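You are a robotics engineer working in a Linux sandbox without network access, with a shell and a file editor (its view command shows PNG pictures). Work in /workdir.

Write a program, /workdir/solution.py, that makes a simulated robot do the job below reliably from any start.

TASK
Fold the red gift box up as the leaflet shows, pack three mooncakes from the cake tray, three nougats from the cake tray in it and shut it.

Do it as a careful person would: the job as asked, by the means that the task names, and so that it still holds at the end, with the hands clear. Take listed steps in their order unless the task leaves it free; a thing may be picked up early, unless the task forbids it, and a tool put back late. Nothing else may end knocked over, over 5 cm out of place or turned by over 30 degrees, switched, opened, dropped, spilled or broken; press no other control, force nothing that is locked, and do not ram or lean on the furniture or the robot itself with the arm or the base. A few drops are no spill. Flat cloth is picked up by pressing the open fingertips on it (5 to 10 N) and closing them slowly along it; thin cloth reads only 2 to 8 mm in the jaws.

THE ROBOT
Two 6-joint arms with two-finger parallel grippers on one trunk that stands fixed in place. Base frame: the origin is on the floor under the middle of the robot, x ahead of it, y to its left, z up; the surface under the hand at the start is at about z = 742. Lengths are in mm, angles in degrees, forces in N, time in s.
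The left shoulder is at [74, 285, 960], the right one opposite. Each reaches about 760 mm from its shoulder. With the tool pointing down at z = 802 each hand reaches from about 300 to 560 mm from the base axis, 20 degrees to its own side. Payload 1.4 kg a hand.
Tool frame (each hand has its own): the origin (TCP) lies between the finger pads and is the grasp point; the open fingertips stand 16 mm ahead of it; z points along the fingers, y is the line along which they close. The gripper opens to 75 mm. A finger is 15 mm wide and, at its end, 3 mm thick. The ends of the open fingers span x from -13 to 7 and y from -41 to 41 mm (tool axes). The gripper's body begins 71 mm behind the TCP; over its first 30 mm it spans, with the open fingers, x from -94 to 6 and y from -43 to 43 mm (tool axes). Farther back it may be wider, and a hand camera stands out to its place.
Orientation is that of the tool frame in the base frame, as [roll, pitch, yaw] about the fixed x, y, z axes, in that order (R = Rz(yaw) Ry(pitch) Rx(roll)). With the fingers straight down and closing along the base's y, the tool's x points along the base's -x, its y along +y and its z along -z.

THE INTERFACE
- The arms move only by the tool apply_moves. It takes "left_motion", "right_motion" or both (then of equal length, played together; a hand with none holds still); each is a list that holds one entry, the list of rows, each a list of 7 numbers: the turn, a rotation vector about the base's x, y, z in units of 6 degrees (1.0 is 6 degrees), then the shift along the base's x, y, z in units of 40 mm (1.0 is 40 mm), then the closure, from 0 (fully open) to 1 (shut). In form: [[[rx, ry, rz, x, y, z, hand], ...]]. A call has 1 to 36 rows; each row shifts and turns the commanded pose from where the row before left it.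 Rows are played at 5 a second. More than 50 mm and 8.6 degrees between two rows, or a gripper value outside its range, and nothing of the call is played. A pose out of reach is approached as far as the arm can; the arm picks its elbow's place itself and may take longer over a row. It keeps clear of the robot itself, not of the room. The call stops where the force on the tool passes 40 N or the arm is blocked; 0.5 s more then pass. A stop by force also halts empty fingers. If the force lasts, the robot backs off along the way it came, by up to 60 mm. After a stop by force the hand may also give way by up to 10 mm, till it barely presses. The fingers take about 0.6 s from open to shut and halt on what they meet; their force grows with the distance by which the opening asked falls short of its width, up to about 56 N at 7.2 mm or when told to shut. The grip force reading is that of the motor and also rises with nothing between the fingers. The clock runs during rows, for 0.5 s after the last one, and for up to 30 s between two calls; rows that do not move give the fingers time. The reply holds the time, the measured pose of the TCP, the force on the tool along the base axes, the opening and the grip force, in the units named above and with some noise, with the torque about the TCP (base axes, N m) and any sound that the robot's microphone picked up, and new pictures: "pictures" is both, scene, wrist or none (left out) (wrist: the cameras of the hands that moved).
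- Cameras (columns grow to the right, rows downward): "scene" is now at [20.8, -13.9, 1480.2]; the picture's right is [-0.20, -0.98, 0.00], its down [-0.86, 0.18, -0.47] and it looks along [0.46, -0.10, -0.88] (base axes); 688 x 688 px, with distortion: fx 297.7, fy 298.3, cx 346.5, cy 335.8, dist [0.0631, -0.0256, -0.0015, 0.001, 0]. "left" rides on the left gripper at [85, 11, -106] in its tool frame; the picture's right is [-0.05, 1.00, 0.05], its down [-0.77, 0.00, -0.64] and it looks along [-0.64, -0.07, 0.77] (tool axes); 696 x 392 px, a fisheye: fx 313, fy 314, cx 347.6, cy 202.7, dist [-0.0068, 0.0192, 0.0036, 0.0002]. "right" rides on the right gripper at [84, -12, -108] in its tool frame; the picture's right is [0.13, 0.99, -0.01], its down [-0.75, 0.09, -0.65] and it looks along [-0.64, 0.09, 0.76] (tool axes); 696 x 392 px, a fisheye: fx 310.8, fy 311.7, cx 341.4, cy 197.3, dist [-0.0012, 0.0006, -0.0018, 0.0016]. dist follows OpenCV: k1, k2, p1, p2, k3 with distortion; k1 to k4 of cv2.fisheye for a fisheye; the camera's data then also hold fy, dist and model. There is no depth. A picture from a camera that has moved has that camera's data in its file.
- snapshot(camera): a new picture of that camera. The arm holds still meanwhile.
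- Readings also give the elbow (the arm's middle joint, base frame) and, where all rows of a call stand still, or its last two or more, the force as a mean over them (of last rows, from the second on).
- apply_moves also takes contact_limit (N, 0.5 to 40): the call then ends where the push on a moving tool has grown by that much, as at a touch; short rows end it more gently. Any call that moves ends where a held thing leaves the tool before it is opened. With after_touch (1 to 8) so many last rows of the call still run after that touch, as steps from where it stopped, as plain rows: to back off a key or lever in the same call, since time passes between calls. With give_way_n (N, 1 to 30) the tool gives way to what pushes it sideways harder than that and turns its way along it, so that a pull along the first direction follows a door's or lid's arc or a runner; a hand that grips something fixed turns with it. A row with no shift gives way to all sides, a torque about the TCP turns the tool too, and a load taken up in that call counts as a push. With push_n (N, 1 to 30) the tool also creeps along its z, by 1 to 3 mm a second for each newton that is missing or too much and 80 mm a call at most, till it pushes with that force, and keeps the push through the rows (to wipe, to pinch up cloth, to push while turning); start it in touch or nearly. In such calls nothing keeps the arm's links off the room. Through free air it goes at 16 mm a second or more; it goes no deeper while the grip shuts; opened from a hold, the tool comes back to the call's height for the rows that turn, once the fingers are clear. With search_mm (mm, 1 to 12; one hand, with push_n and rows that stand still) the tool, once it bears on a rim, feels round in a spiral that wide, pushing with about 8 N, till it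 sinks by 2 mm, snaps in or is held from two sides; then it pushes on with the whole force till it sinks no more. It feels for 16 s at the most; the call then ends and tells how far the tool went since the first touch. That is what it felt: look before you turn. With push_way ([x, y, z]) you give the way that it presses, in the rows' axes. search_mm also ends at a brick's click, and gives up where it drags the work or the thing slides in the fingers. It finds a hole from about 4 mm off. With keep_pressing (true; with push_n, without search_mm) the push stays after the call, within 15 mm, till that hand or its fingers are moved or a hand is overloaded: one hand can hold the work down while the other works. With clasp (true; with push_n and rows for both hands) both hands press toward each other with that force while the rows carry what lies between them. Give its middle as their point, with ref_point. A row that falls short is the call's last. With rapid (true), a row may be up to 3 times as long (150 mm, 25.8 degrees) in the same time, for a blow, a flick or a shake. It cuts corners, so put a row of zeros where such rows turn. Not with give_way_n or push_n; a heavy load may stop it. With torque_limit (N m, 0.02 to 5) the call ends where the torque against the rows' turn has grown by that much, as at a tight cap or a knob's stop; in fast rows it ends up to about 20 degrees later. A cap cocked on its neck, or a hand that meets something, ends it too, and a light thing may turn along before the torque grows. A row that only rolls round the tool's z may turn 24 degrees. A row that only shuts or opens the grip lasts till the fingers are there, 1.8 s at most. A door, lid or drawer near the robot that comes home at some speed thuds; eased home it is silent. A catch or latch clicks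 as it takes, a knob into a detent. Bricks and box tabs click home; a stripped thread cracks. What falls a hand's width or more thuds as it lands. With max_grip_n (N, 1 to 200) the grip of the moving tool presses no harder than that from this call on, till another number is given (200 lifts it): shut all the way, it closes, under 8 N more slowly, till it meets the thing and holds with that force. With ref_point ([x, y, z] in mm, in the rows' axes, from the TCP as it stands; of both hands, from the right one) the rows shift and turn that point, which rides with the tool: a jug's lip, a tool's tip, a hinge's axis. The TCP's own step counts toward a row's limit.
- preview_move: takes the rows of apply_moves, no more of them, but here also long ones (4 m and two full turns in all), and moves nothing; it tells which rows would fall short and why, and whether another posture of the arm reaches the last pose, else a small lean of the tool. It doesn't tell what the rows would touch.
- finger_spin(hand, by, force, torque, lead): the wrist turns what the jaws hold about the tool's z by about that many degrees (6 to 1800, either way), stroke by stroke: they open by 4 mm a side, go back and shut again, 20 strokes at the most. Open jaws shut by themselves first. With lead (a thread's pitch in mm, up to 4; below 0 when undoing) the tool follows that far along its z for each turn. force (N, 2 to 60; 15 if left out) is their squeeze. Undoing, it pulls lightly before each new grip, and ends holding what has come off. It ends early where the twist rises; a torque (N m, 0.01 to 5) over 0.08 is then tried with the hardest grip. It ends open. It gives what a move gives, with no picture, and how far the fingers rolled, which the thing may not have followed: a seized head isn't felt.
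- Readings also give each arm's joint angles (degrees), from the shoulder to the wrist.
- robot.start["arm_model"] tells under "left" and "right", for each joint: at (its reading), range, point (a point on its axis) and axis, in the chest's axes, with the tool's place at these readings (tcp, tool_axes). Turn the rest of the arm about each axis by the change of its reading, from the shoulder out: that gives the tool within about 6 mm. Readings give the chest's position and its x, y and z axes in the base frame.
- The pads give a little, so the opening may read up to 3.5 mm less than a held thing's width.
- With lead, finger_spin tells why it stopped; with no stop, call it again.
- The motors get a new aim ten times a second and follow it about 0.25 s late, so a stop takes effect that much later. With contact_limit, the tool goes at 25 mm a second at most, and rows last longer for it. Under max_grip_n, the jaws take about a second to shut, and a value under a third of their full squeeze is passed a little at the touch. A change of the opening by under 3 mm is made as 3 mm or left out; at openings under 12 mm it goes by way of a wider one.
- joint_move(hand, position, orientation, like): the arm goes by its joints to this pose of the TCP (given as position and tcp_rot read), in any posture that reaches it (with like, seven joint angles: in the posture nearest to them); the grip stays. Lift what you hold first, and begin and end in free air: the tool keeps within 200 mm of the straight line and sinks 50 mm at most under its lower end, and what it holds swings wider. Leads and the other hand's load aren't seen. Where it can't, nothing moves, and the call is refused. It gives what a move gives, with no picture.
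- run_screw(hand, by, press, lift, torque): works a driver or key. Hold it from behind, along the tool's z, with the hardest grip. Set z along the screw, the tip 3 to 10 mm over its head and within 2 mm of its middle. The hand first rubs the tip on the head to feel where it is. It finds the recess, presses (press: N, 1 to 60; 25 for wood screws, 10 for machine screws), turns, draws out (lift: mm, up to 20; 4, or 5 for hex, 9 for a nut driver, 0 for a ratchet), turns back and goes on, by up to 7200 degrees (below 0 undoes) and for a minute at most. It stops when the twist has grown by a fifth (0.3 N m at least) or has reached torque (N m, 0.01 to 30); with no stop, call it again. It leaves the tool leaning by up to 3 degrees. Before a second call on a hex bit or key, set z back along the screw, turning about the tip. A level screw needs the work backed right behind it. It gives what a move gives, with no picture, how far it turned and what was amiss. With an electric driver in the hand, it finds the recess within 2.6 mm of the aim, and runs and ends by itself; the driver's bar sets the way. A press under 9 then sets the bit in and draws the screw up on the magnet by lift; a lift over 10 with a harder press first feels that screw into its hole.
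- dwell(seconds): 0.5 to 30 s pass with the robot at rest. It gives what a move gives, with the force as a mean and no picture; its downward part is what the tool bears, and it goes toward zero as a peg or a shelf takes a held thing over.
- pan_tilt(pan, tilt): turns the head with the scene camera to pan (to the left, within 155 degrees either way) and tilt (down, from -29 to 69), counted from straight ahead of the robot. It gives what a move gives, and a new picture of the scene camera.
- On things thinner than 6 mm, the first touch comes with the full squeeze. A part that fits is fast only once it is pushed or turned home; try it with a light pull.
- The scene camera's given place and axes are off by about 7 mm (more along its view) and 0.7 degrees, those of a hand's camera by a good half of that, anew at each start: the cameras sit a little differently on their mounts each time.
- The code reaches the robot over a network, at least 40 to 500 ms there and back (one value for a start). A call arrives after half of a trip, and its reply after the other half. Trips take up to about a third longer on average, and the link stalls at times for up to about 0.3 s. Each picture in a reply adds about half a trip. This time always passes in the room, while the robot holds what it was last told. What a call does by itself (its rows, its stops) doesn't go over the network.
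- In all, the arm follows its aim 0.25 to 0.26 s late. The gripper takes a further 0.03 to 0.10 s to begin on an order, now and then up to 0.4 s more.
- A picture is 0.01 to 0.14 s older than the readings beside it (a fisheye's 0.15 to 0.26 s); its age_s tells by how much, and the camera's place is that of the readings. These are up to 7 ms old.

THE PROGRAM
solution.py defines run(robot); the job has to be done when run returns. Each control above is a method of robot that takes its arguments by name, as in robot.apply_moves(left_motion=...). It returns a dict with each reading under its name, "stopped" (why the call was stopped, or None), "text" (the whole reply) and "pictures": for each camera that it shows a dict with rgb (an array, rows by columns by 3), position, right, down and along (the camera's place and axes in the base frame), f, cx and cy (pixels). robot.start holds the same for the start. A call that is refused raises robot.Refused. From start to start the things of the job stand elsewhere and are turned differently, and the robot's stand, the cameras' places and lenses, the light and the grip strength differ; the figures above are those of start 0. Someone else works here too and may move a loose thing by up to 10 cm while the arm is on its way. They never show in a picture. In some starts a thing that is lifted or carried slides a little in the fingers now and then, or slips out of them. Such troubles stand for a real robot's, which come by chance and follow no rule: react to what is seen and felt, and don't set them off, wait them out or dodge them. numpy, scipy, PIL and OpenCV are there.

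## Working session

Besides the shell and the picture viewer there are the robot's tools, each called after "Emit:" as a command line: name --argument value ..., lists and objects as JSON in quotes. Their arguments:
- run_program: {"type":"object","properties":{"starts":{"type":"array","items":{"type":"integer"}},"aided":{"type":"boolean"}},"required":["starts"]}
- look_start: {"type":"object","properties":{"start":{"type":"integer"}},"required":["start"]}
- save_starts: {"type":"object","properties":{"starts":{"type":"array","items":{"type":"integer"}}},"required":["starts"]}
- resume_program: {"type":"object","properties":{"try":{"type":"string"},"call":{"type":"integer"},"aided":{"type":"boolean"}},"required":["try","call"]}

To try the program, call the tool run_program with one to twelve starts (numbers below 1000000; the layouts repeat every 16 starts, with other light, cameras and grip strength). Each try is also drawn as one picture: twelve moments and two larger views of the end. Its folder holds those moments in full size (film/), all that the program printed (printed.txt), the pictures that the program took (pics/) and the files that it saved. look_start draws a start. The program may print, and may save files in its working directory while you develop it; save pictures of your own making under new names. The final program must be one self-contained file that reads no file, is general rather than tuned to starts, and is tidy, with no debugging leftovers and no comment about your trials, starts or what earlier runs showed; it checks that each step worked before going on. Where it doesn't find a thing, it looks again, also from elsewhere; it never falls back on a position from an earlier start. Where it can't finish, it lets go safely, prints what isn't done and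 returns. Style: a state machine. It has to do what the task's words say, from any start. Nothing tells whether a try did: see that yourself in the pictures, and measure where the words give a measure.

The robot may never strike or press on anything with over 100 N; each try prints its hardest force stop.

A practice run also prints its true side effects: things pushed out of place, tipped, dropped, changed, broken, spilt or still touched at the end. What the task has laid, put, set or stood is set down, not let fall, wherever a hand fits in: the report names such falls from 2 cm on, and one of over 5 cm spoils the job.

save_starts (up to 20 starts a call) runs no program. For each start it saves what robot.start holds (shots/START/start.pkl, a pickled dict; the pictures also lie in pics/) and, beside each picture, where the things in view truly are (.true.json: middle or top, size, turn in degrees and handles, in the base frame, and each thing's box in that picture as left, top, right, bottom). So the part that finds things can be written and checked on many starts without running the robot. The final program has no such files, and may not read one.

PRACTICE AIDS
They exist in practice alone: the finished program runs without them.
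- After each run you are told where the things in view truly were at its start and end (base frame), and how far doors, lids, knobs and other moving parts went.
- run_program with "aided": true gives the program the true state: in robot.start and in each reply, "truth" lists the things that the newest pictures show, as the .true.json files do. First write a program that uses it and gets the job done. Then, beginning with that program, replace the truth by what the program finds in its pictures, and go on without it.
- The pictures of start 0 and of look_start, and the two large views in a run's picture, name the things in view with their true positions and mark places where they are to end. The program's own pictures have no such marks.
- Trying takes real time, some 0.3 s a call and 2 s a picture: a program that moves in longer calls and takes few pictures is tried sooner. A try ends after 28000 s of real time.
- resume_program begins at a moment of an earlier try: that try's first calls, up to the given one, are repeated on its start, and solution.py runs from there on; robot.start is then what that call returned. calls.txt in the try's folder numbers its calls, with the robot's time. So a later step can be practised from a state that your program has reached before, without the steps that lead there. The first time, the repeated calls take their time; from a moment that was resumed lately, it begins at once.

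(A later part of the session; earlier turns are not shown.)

```bash
cd /workdir && cat src/bb_things.py src/c_arms.py
```

```text
# ---------------------------------------------------------------- cakes, tray and table

KINDS = ("mooncake", "nougat")
CAKE_SIZE, CAKE_SHAPE = 47.0, np.array([1, 1, 0.43])
TRAY_FLOOR, TRAY_RIM = 4.0, 12.0
Cake = namedtuple("Cake", "kind foot yaw size match")
Tray = namedtuple("Tray", "pose size match")
Table = namedtuple("Table", "normals offsets")


def make_wrapper():
    """Points on a cake of size one, with their normals and areas; the band on its top counts against its colour."""
    def scatter(count):
        return [((index + 0.5) / count - 0.5, (index * 0.618034 + 0.5 / count) % 1 - 0.5) for index in range(count)]

    patches = [((x, y, 1), Z, (-0.3 if 0.24 < x < 0.47 and abs(y) < 0.45 else 1) / 144) for x, y in scatter(144)]
    for normal in (X, Y, -X, -Y):
        patches += [(normal / 2 + x * np.cross(normal, Z) + (y + 0.5) * Z, normal, CAKE_SHAPE[2] / 55) for x, y in scatter(55)]
    return [np.array(column, float) for column in zip(*patches)]


WRAPPER_PLACE, WRAPPER_NORMAL, WRAPPER_AREA = make_wrapper()
RIM_NORMAL = np.repeat([X, Y, -X, -Y], 17, 0)
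RIM_PLACE = RIM_NORMAL / 2 + scaled(np.tile(np.linspace(-0.42, 0.42, 17), 4), np.cross(Z, RIM_NORMAL))


def cake_colour(view, kind):
    """How strongly each pixel has the colour of this kind of cake: yellow for mooncakes, green for nougats."""
    red, green, blue = np.moveaxis(view.rgb, -1, 0)
    if kind == "mooncake":
        return (np.minimum(red, green) - blue - np.maximum(0.7 * red - green, 0)) / (np.maximum(red, green) + 20)
    return (1.5 * green - red - 0.5 * blue) / (green + 20) * (green > 1.12 * red)


def fit_cake(view, guess, spread, sizes=7):
    """The cake near a guess that fits a picture best."""
    colour, sight = cake_colour(view, guess.kind), unit(view.pose[:3, 3] - guess.foot)
    around = guess.foot + WRAPPER_PLACE * (guess.size * CAKE_SHAPE + (spread, spread, 0))
    full = max(np.percentile(sample(colour, view.project(around)), 93), 0.25)
    votes = np.clip(6 * colour / full - 2.7, -1, 1) * np.maximum(view.clear, colour > full / 2)

    def score(trials):
        turns, sizes = turn(Z, -trials[:, 3]), trials[:, 4]
        points = trials[:, None, :3] + sizes[:, None, None] * (WRAPPER_PLACE * CAKE_SHAPE) @ turns
        shown = np.maximum(WRAPPER_NORMAL @ turns @ sight, 0) * WRAPPER_AREA
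        return dot(sample(votes, view.project(points)), shown) * (sizes / guess.size) ** 2

    best, match = climb(score, np.r_[guess.foot, 0, guess.size], (spread, spread, 0, 200, sizes))
    return Cake(guess.kind, best[:3], *best[3:], match)


def find_cakes(view, floor):
    """The cakes that a picture shows, best first: patches of their colour that are as large as a cake and no larger."""
    grid, cakes = table_grid(floor, 4), []
    for kind in KINDS:
        patch = np.float32(sample(cake_colour(view, kind), view.project(grid + 17 * Z)) > 0.17)
        fill = cv2.blur(patch, (9, 9)) * (cv2.dilate(cv2.blur(patch, (31, 31)), disc(35)) < 0.8) * (grid[..., 0] < 750)
        while fill.max() > 0.45:
            place = grid.reshape(-1, 3)[fill.argmax()]
            cake = fit_cake(view, Cake(kind, place, 0, CAKE_SIZE, 0), 12)
            cakes += [cake] * int(cake.match > 0.3 and all(length(cake.foot - known.foot) > 36 for known in cakes))
            fill[length(grid - cake.foot) < 40] = 0
    return sorted(cakes, key=lambda cake: -cake.match)


def cake_balls(cakes):
    corners = np.array(list(product((-0.36, 0, 0.36), (-0.36, 0, 0.36), (0.25,))))
    return balls_at(np.reshape([cake.foot + cake.size * corners @ turn(Z, -cake.yaw) for cake in cakes], (-1, 3)), 8)


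def fit_tray(view, middle, cakes, spread):
    """The tray near a point of the table: its rim is a thin dark line around the cakes."""
    grey, free = np.log(view.rgb.mean(2) + 10), np.uint8(view.card < -0.5)
    corners = cake_balls(cakes)[:, :3]
    for pixel in view.project(corners):
        cv2.circle(free, pixel.round().astype(int).tolist(), 4, 0, -1)

    def tray(trials, match=0):
        return Tray(frame(turn(Z, trials[..., 3]), trials[..., :3]), trials[..., 4:], match)

    def score(trials):
        pose, size, _ = tray(trials)
        pixels = view.project(np.array([apply(pose, RIM_PLACE * size[:, None] + out * RIM_NORMAL + 6 * Z) for out in (-2, -11, 7)]))
        shades = sample(grey, pixels)
        line = np.clip(shades[1:] - shades[0], -0.04, 0.1).mean(0) * sample(free, pixels).min(0)
        outside = (abs(apply(np.linalg.inv(pose), corners)) - size[:, None] / 2)[..., :2].max((1, 2), initial=-8) + 8
        return 10 * line.mean(1) - 0.03 * outside

    fits = [climb(score, np.r_[middle, yaw, 190, 268, 0], (spread, spread, 0, 12, 22, 26, 0)) for yaw in range(0, 180, 20)]
    return tray(*max(fits, key=lambda fit: fit[1]))


def rim_balls(tray):
    return balls_at(apply(tray.pose, RIM_PLACE * tray.size - 3 * RIM_NORMAL + 7 * Z), 5)


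def find_table(view, points):
    """The right and the front edge of the table on which these points lie. An edge may hide behind the deck."""
    def score(normals, offsets, places):
        line = scaled(offsets, normals)[:, None] + scaled(places, np.cross(Z, normals)[:, None]) + points[0, 2] * Z
        pixels = view.project(line + scaled([[[5], [13], [21]], [[-5], [-13], [-21]]], normals)[..., None, :])
        pixels = np.moveaxis(pixels, 2, 0)
        step = length(np.diff(np.median(sample(view.rgb, pixels), 2), axis=1))[:, 0]
        return ((np.minimum(step, 14 + 0.1 * step) - 9) * (sample(view.card, pixels).max((1, 2)) < -0.5)).mean(1)

    def right_score(trials):
        normals = heading(trials[:, 0])
        return score(normals, (normals @ points.T).min(1) - trials[:, 1], -np.arange(330, 900, 15))

    (yaw, beyond), _ = climb(right_score, np.array([90, 330]), (30, 290))
    normals = heading(np.array([yaw, yaw - 90]))
    right, front = (normals @ points.T).min(1) - (beyond, 20)
    fronts = np.arange(front, 0, -2)
    scores = score(np.tile(normals[1], (len(fronts), 1)), fronts, right + np.arange(20, 1300, 15))
    return Table(normals, np.array([right, fronts[scores.argmax()]]))


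def inset(table, points):
    """How far points lie inside the table's edges."""
    return (points @ table.normals.T - table.offsets).min(-1)


def find_clutter(view, height, known):
    """Balls that cover what else stands on the table: coloured things, and the leaflet with its two large red pictures."""
    grid = table_grid(height, 5)
    pixels = view.project(grid)
    rgb, apart = sample(view.rgb, pixels), gap(balls_at(grid[:, :, None], 0), known) > 30
    cold = (rgb[..., 1] > 1.4 * rgb[..., 0] + 10) & apart
    balls = [balls_at(grid[::5, ::5][cv2.erode(np.uint8(cold), disc(3))[::5, ::5] > 0] + 20 * Z, 35)]
    pictures = cv2.morphologyEx(np.uint8((sample(view.redness, pixels) > 0.25) & apart), cv2.MORPH_OPEN, disc(4))
    count, labels = cv2.connectedComponents(pictures)
    middles = sorted((grid[labels == label].mean(0) for label in range(1, count)), key=lambda middle: middle[0])[:2]
    if len(middles) == 2:
        along = unit(np.subtract(*sorted(middles, key=lambda middle: -middle[1])))
        foot = frame(turn(Z, bearing(along) - 90), np.mean(middles, 0))
        balls.append(balls_at(apply(foot, [(0.3 * z - 45, y, z) for y in range(-200, 193, 32) for z in range(0, 260, 40)]), 30))
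    return np.concatenate(balls)

# ---------------------------------------------------------------- moving

Goal = namedtuple("Goal", "pose opening force", defaults=(None, np.zeros(3)))


def within_reach(hand, pose):
    """The pose, with the fingers leaning outward as far as the arm needs."""
    for _ in range(15):
        posture = Posture(hand, pose)
        if posture.angles[2] > 30 and posture.angles[3] < 80:
            break
        pose = about(pose[:3, 3], posture.axes[1], -3) @ pose
    return pose


def raised(goal, height):
    return goal._replace(pose=shifted(goal.pose, height * Z))


class Arms:
    """Moves the hands to true poses, and leads the soft joints so that they give a wanted force."""

    def __init__(self, robot, belief):
        self.robot, self.belief, self.reading = robot, belief, robot.start
        self.command = {hand: self.read(hand) for hand in HANDS}
        self.opening = {hand: self.width(hand) for hand in HANDS}

    def read(self, hand):
        rotation = Rotation.from_euler("xyz", self.reading[hand + "_tcp_rot"], degrees=True)
        return frame(rotation.as_matrix(), self.reading[hand + "_position"]) @ TIP

    def pose(self, hand):
        return self.belief.arm_error(hand, Posture(hand, self.read(hand))) @ self.read(hand)

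    def tip(self, hand):
        return self.pose(hand)[:3, 3]

    def width(self, hand):
        return self.reading[hand + "_gripper_width"]

    def force(self, hand):
        return np.array(self.reading[hand + "_contact_force"])

    def aim(self, hand, goal):
        pose = goal.pose
        for _ in range(2):
            pose = np.linalg.inv(self.belief.arm_error(hand, Posture(hand, pose))) @ goal.pose
        return Posture(hand, pose).led(goal.force)

    def move(self, step=40.0, settle=0, options=(), **paths):
        """Take hands through lists of goals, `step` mm a row; tell why that was stopped, if it was."""
        track = {hand: [(self.command[hand], self.opening[hand])] for hand in paths}
        for goals in zip(*paths.values()):
            legs = {hand: between(track[hand][-1][0], self.aim(hand, goal)) for hand, goal in zip(paths, goals)}
            count = int(max(max(length(spin) / 8, length(shift) / step) for spin, shift in legs.values())) + 1
            for (hand, (spin, shift)), goal in zip(legs.items(), goals):
                pose, opening = track[hand][-1]
                change = 0 if goal.opening is None else goal.opening - opening
                track[hand] += [(frame(turn(spin, share) @ pose[:3, :3], pose[:3, 3] + share * shift),
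                                 opening + share * change) for share in np.arange(1, count + 1) / count]
        for points in track.values():
            points += points[-1:] * settle
        for first in range(0, len(points) - 1, 36):
            parts = {hand: points[first:first + 37] for hand, points in track.items()}
            motions = {hand + "_motion": [list(map(self.row, part, part[1:]))] for hand, part in parts.items()}
            self.reading = self.robot.apply_moves(**motions, **dict(options))
            short = {hand: int(row) for hand, row in re.findall(r"(\w+) hand out of reach.*?row (\d+)", self.reading["text"])}
            for hand, part in parts.items():
                self.command[hand], self.opening[hand] = part[min(short.values(), default=-1) - (hand in short)]
            if self.reading["stopped"] and not short:
                self.command = {hand: self.read(hand) for hand in HANDS}
            if self.reading["stopped"] or short:
                raise Trouble(self.reading["stopped"] or "a hand fell short of its goal")

    @staticmethod
    def row(start, end):
        spin, shift = between(*(pose @ np.linalg.inv(TIP) for pose, _ in (start, end)))
        return np.r_[spin / 6, shift / 40, np.clip(1 - end[1] / OPEN, 0, 1)].tolist()

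    def route(self, hand, goal, height):
        """Goals that take a hand up to a height, across, and down; it turns at the end that is on its own side."""
        start, end = (within_reach(hand, shifted(pose, Z * max(height - pose[2, 3], 0)))
                      for pose in (self.pose(hand), goal.pose))
        yaws = [bearing(posture.axes[1]) - 90 + HANDS[hand] * posture.angles[5]
                for posture in (Posture(hand, start), Posture(hand, end))]
        lean, shift = between(*(frame(turn(Z, -yaw) @ pose[:3, :3], pose[:3, 3]) for yaw, pose in zip(yaws, (start, end))))
        goals = []
        for share in np.linspace(0, 1, 9):
            turned = np.clip(2 * share - (shift[1] * HANDS[hand] > 0), 0, 1)
            spin = turn(Z, np.interp(turned, (0, 1), yaws)) @ turn(lean, turned) @ turn(Z, -yaws[0])
            pose = within_reach(hand, frame(spin @ start[:3, :3], start[:3, 3] + share * shift))
            if 0 < share < 1:
                pose = shifted(pose, X * max(20 - deck_gap(Posture(hand, pose).balls(OPEN)), 0))
            goals.append(Goal(pose, np.interp(share, (0, 1), (self.opening[hand], goal.opening))))
        return goals + [goal]

    def travel(self, height, **goals):
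        """Take hands over a height to their goals; one waits where it would come near the other."""
        routes = {hand: [Goal(self.pose(hand), self.opening[hand])] for hand in HANDS}
        for hand, goal in goals.items():
            routes[hand] += self.route(hand, goal, height)
        left, right = ([Posture(hand, goal.pose).balls(goal.opening) for goal in routes[hand]] for hand in HANDS)
        timings = {(0, 0): (25, [])}
        for i, j in list(np.ndindex(len(left), len(right)))[1:]:
            room, steps = max((timings[key] for key in ((i - 1, j - 1), (i - 1, j), (i, j - 1)) if key in timings),
                              key=lambda timing: timing[0] - 0.5 * len(timing[1]))
            timings[i, j] = min(room, gap(left[i], right[j])), steps + [dict(left=i, right=j)]
        self.move(48, 1, **{hand: [routes[hand][step[hand]] for step in timings[i, j][1]] for hand in goals})
        for hand in goals:  # rows are relative, so in free air their sum is drawn toward the reading
            spin, shift = between(self.command[hand], self.read(hand))
            lost = length(spin) > 2.5 or length(shift) > 10
            self.command[hand] = self.read(hand) if lost else shifted(self.command[hand], 0.25 * shift)

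    def touch(self, **goals):
        """Lower hands through their goals until they bear on something; tell how far above the goals that is."""
        self.move(8, **{hand: [Goal(shifted(goal.pose, 3 * Z))] for hand, goal in goals.items()})
        friction, heights = {hand: np.clip(self.force(hand)[2], 0, 6) for hand in goals}, {}
        for height in np.arange(1, -16, -1.5):
            self.move(**{hand: [Goal(shifted(goals[hand].pose, height * Z), None, -2 * Z)] for hand in goals.keys() - heights})
            for hand in goals.keys() - heights:
                if self.force(hand)[2] > friction[hand] + 4:
                    heights[hand] = self.tip(hand)[2] - goals[hand].pose[2, 3]
            if len(heights) == len(goals):
                return heights
        raise Trouble("the fingertips found nothing to bear on")

    def wait(self, seconds):
        self.reading = self.robot.dwell(seconds=seconds)

    def view(self, camera):
        picture = self.robot.snapshot(camera=camera)["pictures"][camera]
        return View(camera, picture, {hand: Posture(hand, self.read(hand)) for hand in HANDS})
```

```bash
cd /workdir && cat src_old/d_job.py
```

```text
# ---------------------------------------------------------------- choosing how to work

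HOLD = 20
PRISE = 12
Way = namedtuple("Way", "cost hand goals choice")
Hook = namedtuple("Hook", "along side lean pitch opening narrowed", defaults=(25,))
Stance = namedtuple("Stance", "spin lean toward")
LEANS = ((0, 0), (12, 0), (24, 0), (20, -60), (20, 60), (30, -80), (30, 80))
STANCES = [Stance(spin, *lean) for spin in (-95, -45, 0, 45, 95) for lean in LEANS]


def reachable(way, obstacles=None):
    """The way with a cost for its lack of room, and the balls that its arm sweeps; None if it is out of reach."""
    margins, balls, room = [], [], 99
    for goal in way.goals:
        posture = Posture(way.hand, goal.pose)
        if posture.margin < 5:
            return None
        margins.append(posture.margin)
        balls.append(posture.balls(goal.opening))
        if obstacles is not None:
            room = min(room, gap(balls[-1], obstacles))
        if length(goal.force) > 2:  # the robot also judges the pose that is asked of it
            posture = Posture(way.hand, posture.led(goal.force))
            margins.append(posture.margin)
            balls.append(posture.balls(goal.opening)[8:])
    balls = np.concatenate(balls)
    room = min(room, deck_gap(balls) - 10)
    if room < 2 or min(margins) < 5:
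        return None
    return way._replace(cost=way.cost + 1.5 * max(18 - min(margins), 0) + max(15 - room, 0)), balls


def cheapest(ways, count, obstacles=None):
    options = filter(None, (reachable(way, obstacles) for way in ways))
    return sorted(options, key=lambda option: option[0].cost)[:count]


def peg(hand, stance, point):
    """The pose of shut fingers that are used as a peg."""
    return frame(leaning(hand, point, stance.lean, stance.toward) @ attitude(azimuth(hand, point) + stance.spin), point)


def presses(hand, boxes, spots, load):
    """The ways to keep the shut fingertips on a spot of the box frame while the box takes these poses."""
    ways = []
    for spot in spots:
        for stance in STANCES:
            goals = [Goal(peg(hand, stance, apply(box, (*spot, CARD / 2)[:3])), 0, -load * Z) for box in boxes]
            stretch = max(60 - Posture(hand, goals[0].pose).angles[2], 0)  # a stretched arm misreads forces
            ways.append(Way(0.3 * stance.lean + 0.02 * abs(stance.spin) + 0.02 * load * stretch, hand, goals, (spot, stance)))
    return ways


def pair_up(strokes, box, spots, obstacles):
    """The best stroke of one hand together with the best way for the other to hold the card down."""
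    pairs = []
    for hand in HANDS:
        options = cheapest([way for way in strokes if way.hand == hand], 30)
        holds = cheapest(presses(other(hand), [box], spots, HOLD), 999, obstacles) if options else []
        for stroke, swept in options:
            goal = stroke.goals[1]
            for hold, balls in holds:
                lever = np.cross(goal.pose[:3, 3] - hold.goals[0].pose[:3, 3], goal.force)[2]
                room = gap(swept, balls)
                if room > 20:
                    pairs.append((stroke.cost + hold.cost + 0.08 * abs(lever) + max(45 - room, 0), stroke, hold))
    if not pairs:
        raise Trouble("the hands have no room to work together")
    return min(pairs, key=lambda pair: pair[0])[1:]


def on_panel(crease, hook, angle, overlap=0.0, effort=1.0):
    """The goal of open fingers whose outer pad raises a panel by its cut edge, and then pushes it over."""
    lean = np.interp(angle, (40, 70), (hook.lean, 0))
    opening = np.interp(angle, (45, 100), (hook.opening, hook.narrowed))
    edge = crease.middle + hook.along * crease.axis + crease.depth * crease.radial(angle) - CARD / 2 * crease.onward(angle)
    point = edge - overlap * crease.radial(max(angle, 90 - lean)) + opening / 2 * crease.onward(90 - lean)
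    force = crease.push(angle, crease.depth - 8) - np.interp(angle, (15, 35, 65), (6, 4, 0)) * crease.radial(angle)
    rotation = turn(crease.axis, -lean) @ attitude(bearing(crease.axis * hook.side), hook.pitch)
    return Goal(frame(rotation, point), opening, effort * force)


def prising(crease, hook, angle):
    push = np.interp(angle, (2, 12), (7, PRISE))
    return on_panel(crease, hook, angle)._replace(force=np.interp(angle, (0, 12), (-1, 2)) * Z - push * crease.flat)


def beside_panel(crease, hook, room=5.0, angle=0.0, overlap=0.0):
    goal = on_panel(crease, hook, angle, overlap, 0)
    return goal._replace(pose=shifted(goal.pose, room * crease.flat))


def on_ear(crease, rotation, angle, room=0):
    """The goal of shut fingers that turn an ear in; they first push on its end, which does not tip the side over."""
    radius, behind, thrust = (np.interp(angle, (0, 20, 45, 90, 135), table)
                              for table in ((65, 64, 60, 42, 42), (0, 2, 6, 7, 11), (2, 4, 2.5, 0, 0)))
    point = (crease.middle + 14 * crease.axis * np.sign(crease.axis[2])
             + (radius + room) * crease.radial(angle) - behind * crease.onward(angle))
    force = crease.push(angle, radius) - thrust * crease.radial(angle)
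    return Goal(frame(rotation, point) @ frame(origin=(5, 0, 16)), 0, force * (room == 0))


def on_roll(crease, along, rotation, wall, knee, opening, inward=0.0, down=0.0):
    """The goal of fingers that roll the front up: the inner one pushes the inner wall over, the outer one backs the wall."""
    angle = wall + knee
    root = crease.middle + along * crease.axis + 53.1 * crease.radial(wall) + 6.8 * crease.radial(wall + knee / 2)
    point = root + 49.6 * crease.radial(angle) - 14 * crease.radial(max(angle, 90)) - CARD / 2 * crease.onward(angle)
    point += (np.interp(angle, (90, 170, 200), (5, 3, 0)) + opening / 2) * crease.flat
    return Goal(frame(rotation, point), opening, -inward * crease.flat - down * Z)


# ---------------------------------------------------------------- the job

class Job:
    def __init__(self, robot):
        self.belief = Belief()
        self.arms = Arms(robot, self.belief)

    @property
    def table(self):
        return self.belief.box[2, 3] - CARD / 2

    @property
    def headroom(self):
        return standing(self.belief.poses())[:, 2].max(initial=self.table + 40) + 25

    def stand_back(self):
        goals = {}
        for hand, place in (("left", (270, 430)), ("right", (270, -200))):
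            place = np.r_[place, self.table + 170]
            aim = bearing(apply(self.belief.box, (0, 50, 0)) - place)
            goals[hand] = Goal(within_reach(hand, frame(attitude(np.clip(aim, -60, 70)), place)), OPEN)
        self.arms.travel(self.headroom, **goals)

    def survey(self, *folds):
        """Look where the box is and how far these creases are bent."""
        self.stand_back()
        self.views = [self.arms.view(camera) for camera in ("scene", *HANDS)]
        self.belief.expect_box(self.belief.box, 5)
        for name in folds:
            self.belief.find_fold(self.views, name, np.arange(0, 130, 4.0))
            say("   scan", name, self.belief.angles[name])
        self.belief.update(self.views)

    def find_blank(self):
        arms, belief = self.arms, self.belief
        belief.mean[2] = TABLE_HEIGHT
        arms.travel(960, left=Goal(frame(attitude(60, 15), (200, 560, 980)), OPEN),
                    right=Goal(frame(attitude(-40, 15), (250, -500, 980)), OPEN))
        view = arms.view("scene")
        pose, share = view.flat_blank()
        belief.expect_box(pose, 0)
        belief.update([view])
        for hand in HANDS:
            for reach, spin, height in ((300, 0, 190), (400, -70, 110), (400, 70, 110), (430, 0, 70)):
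                foot = np.array([60, 300 * HANDS[hand], self.table + height])
                aim = bearing(belief.box[:3, 3] - foot)
                place = foot + min(length(belief.box[:3, 3] - foot), reach + 80) * heading(aim) - 60 * heading(aim + spin)
                arms.travel(0, **{hand: Goal(within_reach(hand, frame(attitude(aim + spin), place)), OPEN)})
                view = arms.view(hand)
                if hand in belief.mount or belief.find_mount(view):
                    belief.update([view])
            self.stand_back()

    def slide(self, target, spots):
        """Drag the card over the table: with one fingertip, or with two far apart to turn it."""
        arms, start = self.arms, self.belief.box
        spin, shift = between(start, target)
        boxes = [frame(turn(spin, share) @ start[:3, :3], start[:3, 3] + share * shift) for share in np.linspace(0, 1, 4)]
        obstacles = standing(self.belief.poses())
        options = {hand: cheapest(presses(hand, boxes, spots, 7), 999) for hand in HANDS}
        if length(spin) < 1:
            teams = [(way.cost + length(np.subtract(way.choice[0], (0, 60))), [way]) for hand in HANDS for way, _ in options[hand]]
        else:
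            teams = [(left.cost + right.cost - 0.2 * length(np.subtract(left.choice[0], right.choice[0])), [left, right])
                     for left, swept in options["left"] for right, balls in options["right"]
                     if length(np.subtract(left.choice[0], right.choice[0])) > 190 and gap(swept, balls) > 15]
        team = min(teams, key=lambda team: team[0])[1]
        say("   slide", [(way.hand, way.choice) for way in team])
        arms.travel(self.headroom, **{way.hand: Goal(shifted(way.goals[0].pose, 15 * Z), 0) for way in team})
        paths, heights = {}, arms.touch(**{way.hand: way.goals[0] for way in team})
        for way in team:
            poses = [raised(goal, heights[way.hand]).pose for goal in way.goals]
            pulls = [3 * unit(after[:3, 3] - before[:3, 3]) for before, after in zip(poses[:1] + poses, poses)]
            paths[way.hand] = [Goal(pose, 0, pull - 7 * Z) for pose, pull in zip(poses, pulls)]
        arms.move(12, **paths)
        arms.move(12, **{hand: [path[-1]._replace(pose=shifted(path[-1].pose, (path[-1].pose[:3, 3] - arms.tip(hand)) * (1, 1, 0)))]
                         for hand, path in paths.items()})
        ends = {hand: arms.pose(hand) for hand in paths}
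        arms.move(12, **{hand: [Goal(end), Goal(shifted(end, 20 * Z))] for hand, end in ends.items()})
        self.belief.expect_box(target, 10)
        self.survey()

    def team_up(self, strokes, spots, *states):
        """Choose a stroke, hold the card down with one hand and bring the other over the stroke's start."""
        obstacles = np.concatenate([standing(self.belief.poses(state)) for state in ({}, *states)])
        stroke, self.hold = pair_up(strokes, self.belief.box, spots, obstacles)
        say("   plan", stroke.hand, [round(float(c)) for c in stroke.choice if np.ndim(c) == 0], "%.0f" % stroke.cost, "hold", self.hold.choice[0], self.hold.choice[1][:], "%.0f" % self.hold.cost)
        self.actor, holder, press = stroke.hand, self.hold.hand, self.hold.goals[0]
        self.arms.travel(self.headroom, **{way.hand: Goal(shifted(way.goals[0].pose, 15 * Z), way.goals[0].opening)
                                           for way in (stroke, self.hold)})
        self.hold.goals[0] = raised(press, self.arms.touch(**{holder: press})[holder])
        self.arms.move(5, **{holder: self.hold.goals})
        return stroke

    def stroke(self, goals, step=8, settle=0):
        """Move the working hand while the holding hand takes up its push."""
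        spot = self.hold.goals[0].pose
        braces = [Goal(spot, 0, -HOLD * Z - goal.force * (0.55, 0.55, 0)) for goal in goals]
        self.arms.move(step, settle, **{self.actor: goals, self.hold.hand: braces})
        return self.arms.tip(self.actor)

    def let_go(self):
        spot = self.arms.pose(self.hold.hand)
        self.arms.move(10, **{self.hold.hand: [Goal(spot), Goal(shifted(spot, 15 * Z))]})

    def prise(self, crease, hook):
        """Press a pad against the cut edge of a flat panel, and lift that by friction until it stays ajar."""
        height = self.arms.touch(**{self.actor: beside_panel(crease, hook)})[self.actor]
        goals = [raised(prising(crease, hook, angle), height) for angle in np.r_[-1:7, 8:16:2, 16:41:4]]
        for part in (goals[:8], goals[8:]):
            if (part[-1].pose[:3, 3] - self.stroke(part, 45)) @ crease.flat > 30:
                raise Trouble("the fingertip slipped off the card's edge")
        self.stroke([on_panel(crease, hook, 36, 0, 0), beside_panel(crease, hook, 14, 25)], 20)

    def take_flat(self, crease, places, path, spots, *states):
        """Prise a panel off the table and set the pad deeper under its edge, ready for a path."""
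        hooks = [Hook(along, side, lean, pitch, opening) for along in places for side in (1, -1)
                 for pitch in (-10, 0, 12) for lean, opening in ((10, 40), (6, 72))]
        ways = [Way(0.1 * abs(hook.along) + hook.lean + 0.8 * abs(hook.pitch), hand,
                    [beside_panel(crease, hook), prising(crease, hook, 40)] + path(hook)[:0:-4], hook)
                for hand in HANDS for hook in hooks]
        hook = self.team_up(ways, spots, *states).choice
        self.prise(crease, hook)
        self.stroke([beside_panel(crease, hook, 10, 10, 8)])
        return hook

    def fold_flat_panel(self, name, spots, target):
        crease = Crease(self.belief.poses(), name)

        def path(hook):
            return [on_panel(crease, hook, angle, 9) for angle in np.linspace(12, target, 13)]

        goals = path(self.take_flat(crease, crease.places, path, spots, {name: 90}, {name: target}))
        self.stroke(goals, 12)
        self.arms.wait(8)
        back = [Goal(goal.pose, goal.opening) for goal in goals[-2:-8:-1]]
        self.stroke(back + [raised(back[-1], 25)], 12)
        self.let_go()
        self.belief.expect_fold(name, 0.58 * target)
        self.survey(name)

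    def roll_front(self):
        crease, angles = Crease(self.belief.poses(), "front wall"), self.belief.angles
        rest = angles["front wall"], angles["wall top"] + angles["inner wall"]
        stages = [(*rest, 62)] + [(wall, knee + (rest[1] - 48) * (wall < 88) * 0.8, *more) for wall, knee, *more in ROLL]
        ways = []
        for hand, along, side, pitch in product(HANDS, ALONG, (1, -1), (-10, 0, 12)):
            rotation = attitude(bearing(side * crease.axis), pitch)
            goals = [on_roll(crease, along, rotation, *stage) for stage in stages[::3]]
            goals[0] = goals[0]._replace(pose=shifted(goals[0].pose, 10 * crease.flat))
            ways.append(Way(0.2 * abs(along) + abs(pitch), hand, goals, (along, rotation)))
        way = self.team_up(ways, FLOOR_SPOTS, {"front wall": 90, "inner wall": 90})
        self.stroke(way.goals[:1])
        for stage in stages:
            self.stroke([on_roll(crease, *way.choice, *stage)], 10)
            for _ in range(15):
                if self.arms.force(self.actor)[2] > 20:
                    self.arms.wait(2)
        self.arms.wait(3)
        self.arms.view(self.actor)
        end = on_roll(crease, *way.choice, 90, 180, 10)._replace(opening=30)
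        self.stroke([end, end], 20)
        self.arms.view(self.actor)
        self.stroke([raised(end, 55)], 20)
        for name in ("front wall", "wall top", "inner wall"):
            self.belief.expect_fold(name, 90)
        self.let_go()
        self.survey("front wall", "left side", "right side")

    def fold_ear(self, name, target=138):
        crease, start = Crease(self.belief.poses(), name), self.belief.angles[name]
        ways = []
        for hand, (lean, toward), slant in product(HANDS, LEANS, (60, 85, 240, 265)):
            rotation = leaning(hand, crease.middle, lean, toward) @ attitude(bearing(crease.radial(slant)))
            goals = [on_ear(crease, rotation, start, 9)] + [on_ear(crease, rotation, angle) for angle in (20, 70, target)]
            ways.append(Way(0.5 * lean, hand, goals, rotation))
        rotation = self.team_up(ways, FLOOR_SPOTS, {name: 90}, {name: target}).choice
        for angles in np.linspace(start, target, 15).reshape(3, -1):
            self.stroke([on_ear(crease, rotation, angle) for angle in angles], 12)
        self.arms.wait(6)
        self.stroke([raised(on_ear(crease, rotation, target - 25, 1), height) for height in (0, 45)], 15)
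        self.belief.expect_fold(name, 0.58 * target)
        self.let_go()
        self.survey(name)


ALONG = (-25, 0, 25)
FLOOR_SPOTS = [(x, y) for x in (-75, -50, -25, 0, 25, 50, 75) for y in (-65, -32, 0, 32, 65)]

ROLL = ((8, 55, 62, 3, 0.5), (20, 62, 62, 3.3, 0.5), (35, 66, 62, 3, 0.7), (52, 69, 62, 2.7, 1.7), (70, 72, 62, 2, 2.6), (86, 76, 62, 1, 3.2),
        (90, 90, 62, 0, 5), (90, 104, 60, 0, 5), (90, 112, 56, 0, 5), (90, 120, 48, 0, 5), (90, 128, 40, 0, 5), (90, 136, 35, 0, 5), (90, 146, 30, 0, 4),
        (90, 158, 23, 0, 2), (90, 170, 16, 0, 1), (90, 180, 9), (90, 180, 5), (90, 180, 0))
```

```bash
cd /workdir && for f in dev/shut_ok.py dev/e4.py dev/e7.py dev/e6.py dev/e5.py dev/e2.py dev/e1.py; do echo "#### $f"; cat $f; done
```

```text
#### dev/shut_ok.py
def on_lid(crease, along, spin, wall, lid, overlap, room=0, down=0):
    angle = wall + lid
    end = crease.middle + along*crease.axis + 53.3 * crease.radial(wall) + 163 * crease.radial(angle)
    slope = max(angle, 64)
    point = end - overlap * crease.radial(slope) - (4.5 + room) * crease.onward(slope)
    R = turn(crease.axis, -np.interp(angle,(70,180),(40,28))) @ attitude(bearing(crease.flat)+spin, np.interp(angle,(70,180),(18,0)))
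    return Goal(frame(R, point), 0, (room == 0) * (1.5*crease.onward(angle) + np.interp(angle,(60,70,120,140),(0,.4,.4,0)) * crease.radial(angle)) - down*Z)
def at_front(box,x,spin,pitch,y,z,load=0): return Goal(box@frame(turn(X,26)@attitude(spin,pitch),(x,y,z)),0,-load*Z)
def main(j):
    A=j.arms; B=j.belief
    w0,l0=B.angles['back wall'],B.angles['lid']
    S=[(w0,l0,40),(55,8,42),(72,12,42),(88,14,40),(90,28,36),(90,42,34),(90,56,33),(90,64,32),(90,70,31),(90,76,30),(90,81,29),(90,86,28),(90,90,27)]
    crease=Crease(B.poses(),'back wall'); ways=[]; holds=[]
    for spin,al in product((-90,90),(-25,0,25)):
        ways.append(Way(.1*abs(al),'left',[on_lid(crease,al,spin,*S[0][:2],0,12)]+[on_lid(crease,al,spin,*s) for s in S[::-2]],(al,spin)))
    for x,spin,p in product((-40,0,40),(0,180),(-12,0,12)):
        g=lambda *a:at_front(B.box,x,spin,p,*a)
        holds.append(Way(.1*abs(x)+.8*abs(p),'right',[g(-81,55.5,12),g(-81,60),g(-70,58),g(-72,49),g(-78,60),g(-100,100)],(x,spin,p)))
    c,w,h=min(((w.cost+h.cost+max(45-gap(a,b),0),w,h) for w,a in cheapest(ways,99) for h,b in cheapest(holds,99)),key=lambda t:t[0])
    say(c,w.choice,h.choice)
    f=lambda *a: on_lid(crease,*w.choice,*a)
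    A.travel(j.headroom,left=raised(w.goals[0],15),right=raised(h.goals[1],12))
    B.expect_box(B.box,2); B.update([A.view('right')])
    hold=raised(h.goals[0],A.touch(right=h.goals[0])['right']); A.move(5,right=[hold])
    A.view('right')
    A.move(15,left=[w.goals[0],f(*S[0],8)])
    for s in S[:7]:
        g=f(*s); A.move(15,left=[g],right=[hold._replace(force=hold.force-g.force*(.55,.55,0))])
    A.wait(4); A.view('scene'); A.view('right'); SPY.mark('56')
    p=A.pose('right')
    A.move(6,1,right=[Goal(p)]+h.goals[1:4]); A.view('right')
    for s in S[7:11]: A.move(8,left=[f(*s)]); A.view('right')
    A.view('scene'); SPY.mark('80')
    A.move(10,right=h.goals[4:])
    for s in S[11:]: A.move(8,left=[f(*s)])
    for d in (2,5,10):
        A.move(left=[f(*s,0,d)]); A.wait(1)
    A.view('scene'); A.view('left'); A.view('right')
    SPY.mark('pressed')
    A.move(10,left=[f(*s,1),f(*s,30)]); A.wait(3)
    A.view('scene'); A.view('left'); A.view('right')
#### dev/e4.py
def on_lid(crease, along, spin, wall, lid, overlap, room=0, down=0):
    angle = wall + lid
    end = crease.middle + along*crease.axis + 53.3 * crease.radial(wall) + 163 * crease.radial(angle)
    slope = max(angle, 64)
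    point = end - overlap * crease.radial(slope) - (4.5 + room) * crease.onward(slope)
    R = turn(crease.axis, -np.interp(angle,(70,180),(40,28))) @ attitude(bearing(crease.flat)+spin, np.interp(angle,(70,180),(18,0)))
    return Goal(frame(R, point), 0, (room == 0) * (1.5*crease.onward(angle) + 0.5*(angle>70) * crease.radial(angle)) - down*Z)



def at_front(box,x,spin,pitch,roll,y,z,w): return Goal(box@frame(turn(X,roll)@attitude(spin,pitch),(x,y,z)),w)
def shut(j):
    A=j.arms; B=j.belief
    w0,l0=B.angles['back wall'],B.angles['lid']
    S=[(w0,l0,40),(55,8,42),(72,12,42),(88,14,40),(90,28,35),(90,42,31),(90,52,28),(90,60,26),(90,68,24),(90,74,23),(90,80,22),(90,86,20),(90,90,18)]
    crease=Crease(B.poses(),'back wall'); ways=[]; holds=[]
    for spin,al in product((-90,90),(-25,0,25)):
        ways.append(Way(abs(abs(spin)-90)*.3+.1*abs(al),'left',[on_lid(crease,al,spin,*S[0][:2],0,12)]+[on_lid(crease,al,spin,*s) for s in S[::-2]],(al,spin)))
    for x,spin,p in product((-40,0,40),(0,180),(0,12,24)):
        g=lambda *a:at_front(B.box,x,spin,p,*a)
        holds.append(Way(.1*abs(x)+.5*p,'right',[g(0,-83,40,40),g(0,-83,40,0),g(15,-83,45,24),g(28,-82.5,45.7,16),g(28,-86.5,43.6,25),g(28,-112,90,25)],(x,spin,p)))
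    c,w,h=min(((w.cost+h.cost+max(45-gap(a,b),0),w,h) for w,a in cheapest(ways,99) for h,b in cheapest(holds,99)),key=lambda t:t[0])
    say(c,w.choice,h.choice)
    f=lambda *a: on_lid(crease,*w.choice,*a)
    A.travel(j.headroom,left=raised(w.goals[0],15),right=raised(h.goals[0],25))
    A.move(10,right=h.goals[:1]); A.move(10,5,dict(max_grip_n=15),right=h.goals[1:2])
    A.move(15,left=[w.goals[0],f(*S[0],8)])
    for s in S[:4]: A.move(15,left=[f(*s)])
    A.wait(4); A.view('scene'); A.view('right'); SPY.mark('42')
    A.move(10,3,dict(max_grip_n=200),right=[h.goals[1]._replace(opening=26)])
    A.move(10,2,right=h.goals[2:4])
    for s in S[4:11]: A.move(12,left=[f(*s)])
    A.view('scene'); A.view('right'); SPY.mark('80')
    A.move(15,right=h.goals[4:])
    for s in S[11:]: A.move(12,left=[f(*s)])
    for d in (2,5,10):
        A.move(left=[f(*s,0,d)]); A.wait(1)
    A.view('scene'); A.view('left'); A.view('right')
    SPY.mark('pressed')
    A.move(10,left=[f(*s,1),f(*s,20)]); A.wait(3)
    A.view('scene'); A.view('left'); A.view('right')

def on_wing(box, sign, roll, angle, opening, effort=0):
    wall = box @ about(PANELS["back wall"].hinge, X, angle)
    rotation = box[:3, :3] @ turn(X, angle / 6) @ attitude(-90, 0, roll)
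    return Goal(frame(rotation, apply(wall, (93 * sign, 200, 22))), opening, effort * wall[:3, :3] @ (0, 1, 2.5))
def main(j):
    A=j.arms; B=j.belief
    ways=[Way(.5*abs(roll),hand,[on_wing(B.box,sign,roll,a,o,e) for a,o,e in ((0,40,0),(40,0,1),(70,0,1))],(sign,roll)) for hand,sign,roll in product(HANDS,(1,-1),(-10,0,10))]
    for w in ways: w.goals[0]=raised(w.goals[0],20)
    c=j.team_up(ways,FLOOR_SPOTS,{'back wall':70}).choice
    f=lambda *a:on_wing(B.box,*c,*a)
    j.stroke([f(0,40)]); A.move(10,5,dict(max_grip_n=15),**{j.actor:[f(0,0)]})
    for a in range(10,71,15): j.stroke([f(a,0,1)])
    A.wait(6); A.view('scene'); A.view(j.actor)
    j.stroke([f(55,0,.5),f(38,0)]); A.move(10,3,dict(max_grip_n=200),**{j.actor:[f(38,40)]})
    j.stroke([Goal(shifted(f(38,40).pose,B.box[:3,:3]@(0,-25,50)),40)],20)
    B.expect_fold('back wall',38); B.expect_fold('lid',0)
    j.let_go(); j.survey('back wall'); SPY.mark('raised')
    shut(j)
main=shut
#### dev/e7.py
CELLS = {"mooncake": [(x, 36, CARD / 2) for x in (59, 0, -59)], "nougat": [(x, -30, CARD / 2) for x in (59, 0, -59)]}
def at_cake(foot, yaw, height, opening):
    return Goal(frame(attitude(yaw, 18), foot + height * Z), opening)
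def pack(j, cake, cell):
    A=j.arms; B=j.belief; hand='right'
    ways=[Way(0,hand,[at_cake(cake.foot,cake.yaw+t,h,OPEN) for h in (50,0)],cake.yaw+t) for t in (0,90,180,270)]
    ways=[w._replace(cost=.05*abs(wrapped(w.choice-azimuth(hand,cake.foot)))) for w in ways]
    w=cheapest(ways,1,standing(B.poses()))[0][0]; yaw=w.choice
    A.travel(j.table+110,**{hand:w.goals[0]})
    def refit(cake,spread):
        v=B.place(A.view(hand)); c=fit_cake([v],[cake_colour(v,cake.kind)],cake,spread); say('  cake',c.foot,'%.0f %.1f %.2f'%c[2:]); return c
    cake=refit(cake,25); yaw+=wrapped(cake.yaw-yaw,90)
    A.move(15,**{hand:[at_cake(cake.foot,yaw,30,72)]})
    h=A.touch(**{hand:at_cake(cake.foot,yaw,4,72)})[hand]
    cake=cake._replace(foot=cake.foot+(h+4-1.5)*Z)
    A.move(15,1,**{hand:[at_cake(cake.foot,yaw,6,72)]})
    cake=refit(cake,8); yaw+=wrapped(cake.yaw-yaw,90)
    A.move(10,**{hand:[at_cake(cake.foot,yaw,5,cake.size+12)]})
    A.move(10,4,dict(max_grip_n=4),**{hand:[at_cake(cake.foot,yaw,5,0)]})
    say('  grip',A.reading[hand+'_grasp_force'],A.width(hand))
    A.move(12,**{hand:[at_cake(cake.foot,yaw,35,0)]})
    at=lambda t,h,o=0:at_cake(apply(B.box,cell),bearing(B.box[:,0])+t,h,o)
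    t=cheapest([Way(0,hand,[at(t,h,55) for h in (75,5)],t) for t in (0,180)],1)[0][0].choice
    A.travel(j.table+78,**{hand:at(t,75)})
    v=A.view(hand); v.clear*=1-cv2.dilate((np.maximum(*[cake_colour(v,k) for k in KINDS])>0).astype(np.uint8),disc(14)); B.update([v])
    A.move(12,**{hand:[at(t,30)]}); A.move(8,1,**{hand:[at(t,6.5)]}); 
    A.move(8,3,**{hand:[at(t,6.5,A.width(hand)+8)]})
    A.move(15,**{hand:[at(t,75,None)]})
    c=refit(cake._replace(foot=apply(B.box,cell)),8); say('  off',apply(np.linalg.inv(B.box),c.foot)-cell)
def main(j):
    A=j.arms; B=j.belief
    A.travel(960, right=Goal(frame(attitude(-40, 15), (250, -500, 980)), OPEN))
    v=B.place(A.view('scene')); cakes=[c for c in find_cakes(v,j.table+TRAY_FLOOR) if c.foot[0]<700]
    for c in cakes: say(c.kind,c.foot,'%.0f %.1f %.2f'%c[2:])
    for kind in KINDS:
        for cake,cell in zip([c for c in cakes if c.kind==kind],CELLS[kind]): pack(j,cake,cell)
    A.move(10,1,dict(max_grip_n=200),right=[Goal(A.pose('right'),OPEN)])
    j.survey()
#### dev/e6.py
def on_lid(crease, along, spin, wall, lid, overlap, room=0, down=0):
    angle = wall + lid
    end = crease.middle + along*crease.axis + 53.3 * crease.radial(wall) + 163 * crease.radial(angle)
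    slope = max(angle, 64)
    point = end - overlap * crease.radial(slope) - (4.5 + room) * crease.onward(slope)
    R = turn(crease.axis, -np.interp(angle,(70,180),(40,28))) @ attitude(bearing(crease.flat)+spin, np.interp(angle,(70,180),(18,0)))
    return Goal(frame(R, point), 0, (room == 0) * (1.5*crease.onward(angle) + 0.5*(angle>70) * crease.radial(angle)) - down*Z)




def main(j):
    A=j.arms; B=j.belief; crease=Crease(B.poses(),'back wall')
    p=A.pose('right'); A.move(20,right=[Goal(p),Goal(shifted(p,30*Z)),Goal(shifted(p,(-20,-120,60)))])
    g=on_lid(crease,0,-90,90,90,18).pose
    q=frame(turn(crease.axis,22)@g[:3,:3],g[:3,3]-3*Z)
    A.move(left=[Goal(g,0,-4*Z),Goal(q,0,-4*Z)])
    for d in (8,12,16,20,25,30):
        A.move(left=[Goal(shifted(q,-4*Z),0,-d*Z)]); A.wait(2)
    A.view('right'); A.wait(10)
    A.move(10,left=[Goal(q),Goal(shifted(q,25*Z))]); A.wait(3); A.view('right')
#### dev/e5.py
def main(j):
    j.find_blank(); j.survey()
#### dev/e2.py
def main(b):
    P0,RB=b.frame()
    off=np.array([2,8,0.])
    PL=lambda *a:P0(*a)-off
    def F(a,r=42,t=-20): return tip(PL(-101.5-r*np.cos(np.radians(a)),20,r*np.sin(np.radians(a))-3),RR(69.6,0,t))
    for w in ((),(5,),(10,),(20,),(30,30),(30,)*6):
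        b.path('arc',left=[F(a,44) for a in range(40,131,10)]+[F(134,44)],hold=2,pictures='wrist')
        for s in w: b.rec('dwell%d'%s,b.r.dwell(seconds=s),[])
        b.path('rel',left=[F(a,42) for a in (120,100,80,60,40)],hold=1,pictures='wrist')
#### dev/e1.py
def main(j):
    A=j.arms
    A.travel(960, left=Goal(frame(attitude(75, 15), (130, 620, 1000)), OPEN), right=Goal(frame(attitude(-75, 15), (130, -620, 1000)), OPEN))
    r=A.robot.pan_tilt(pan=0,tilt=62)
```

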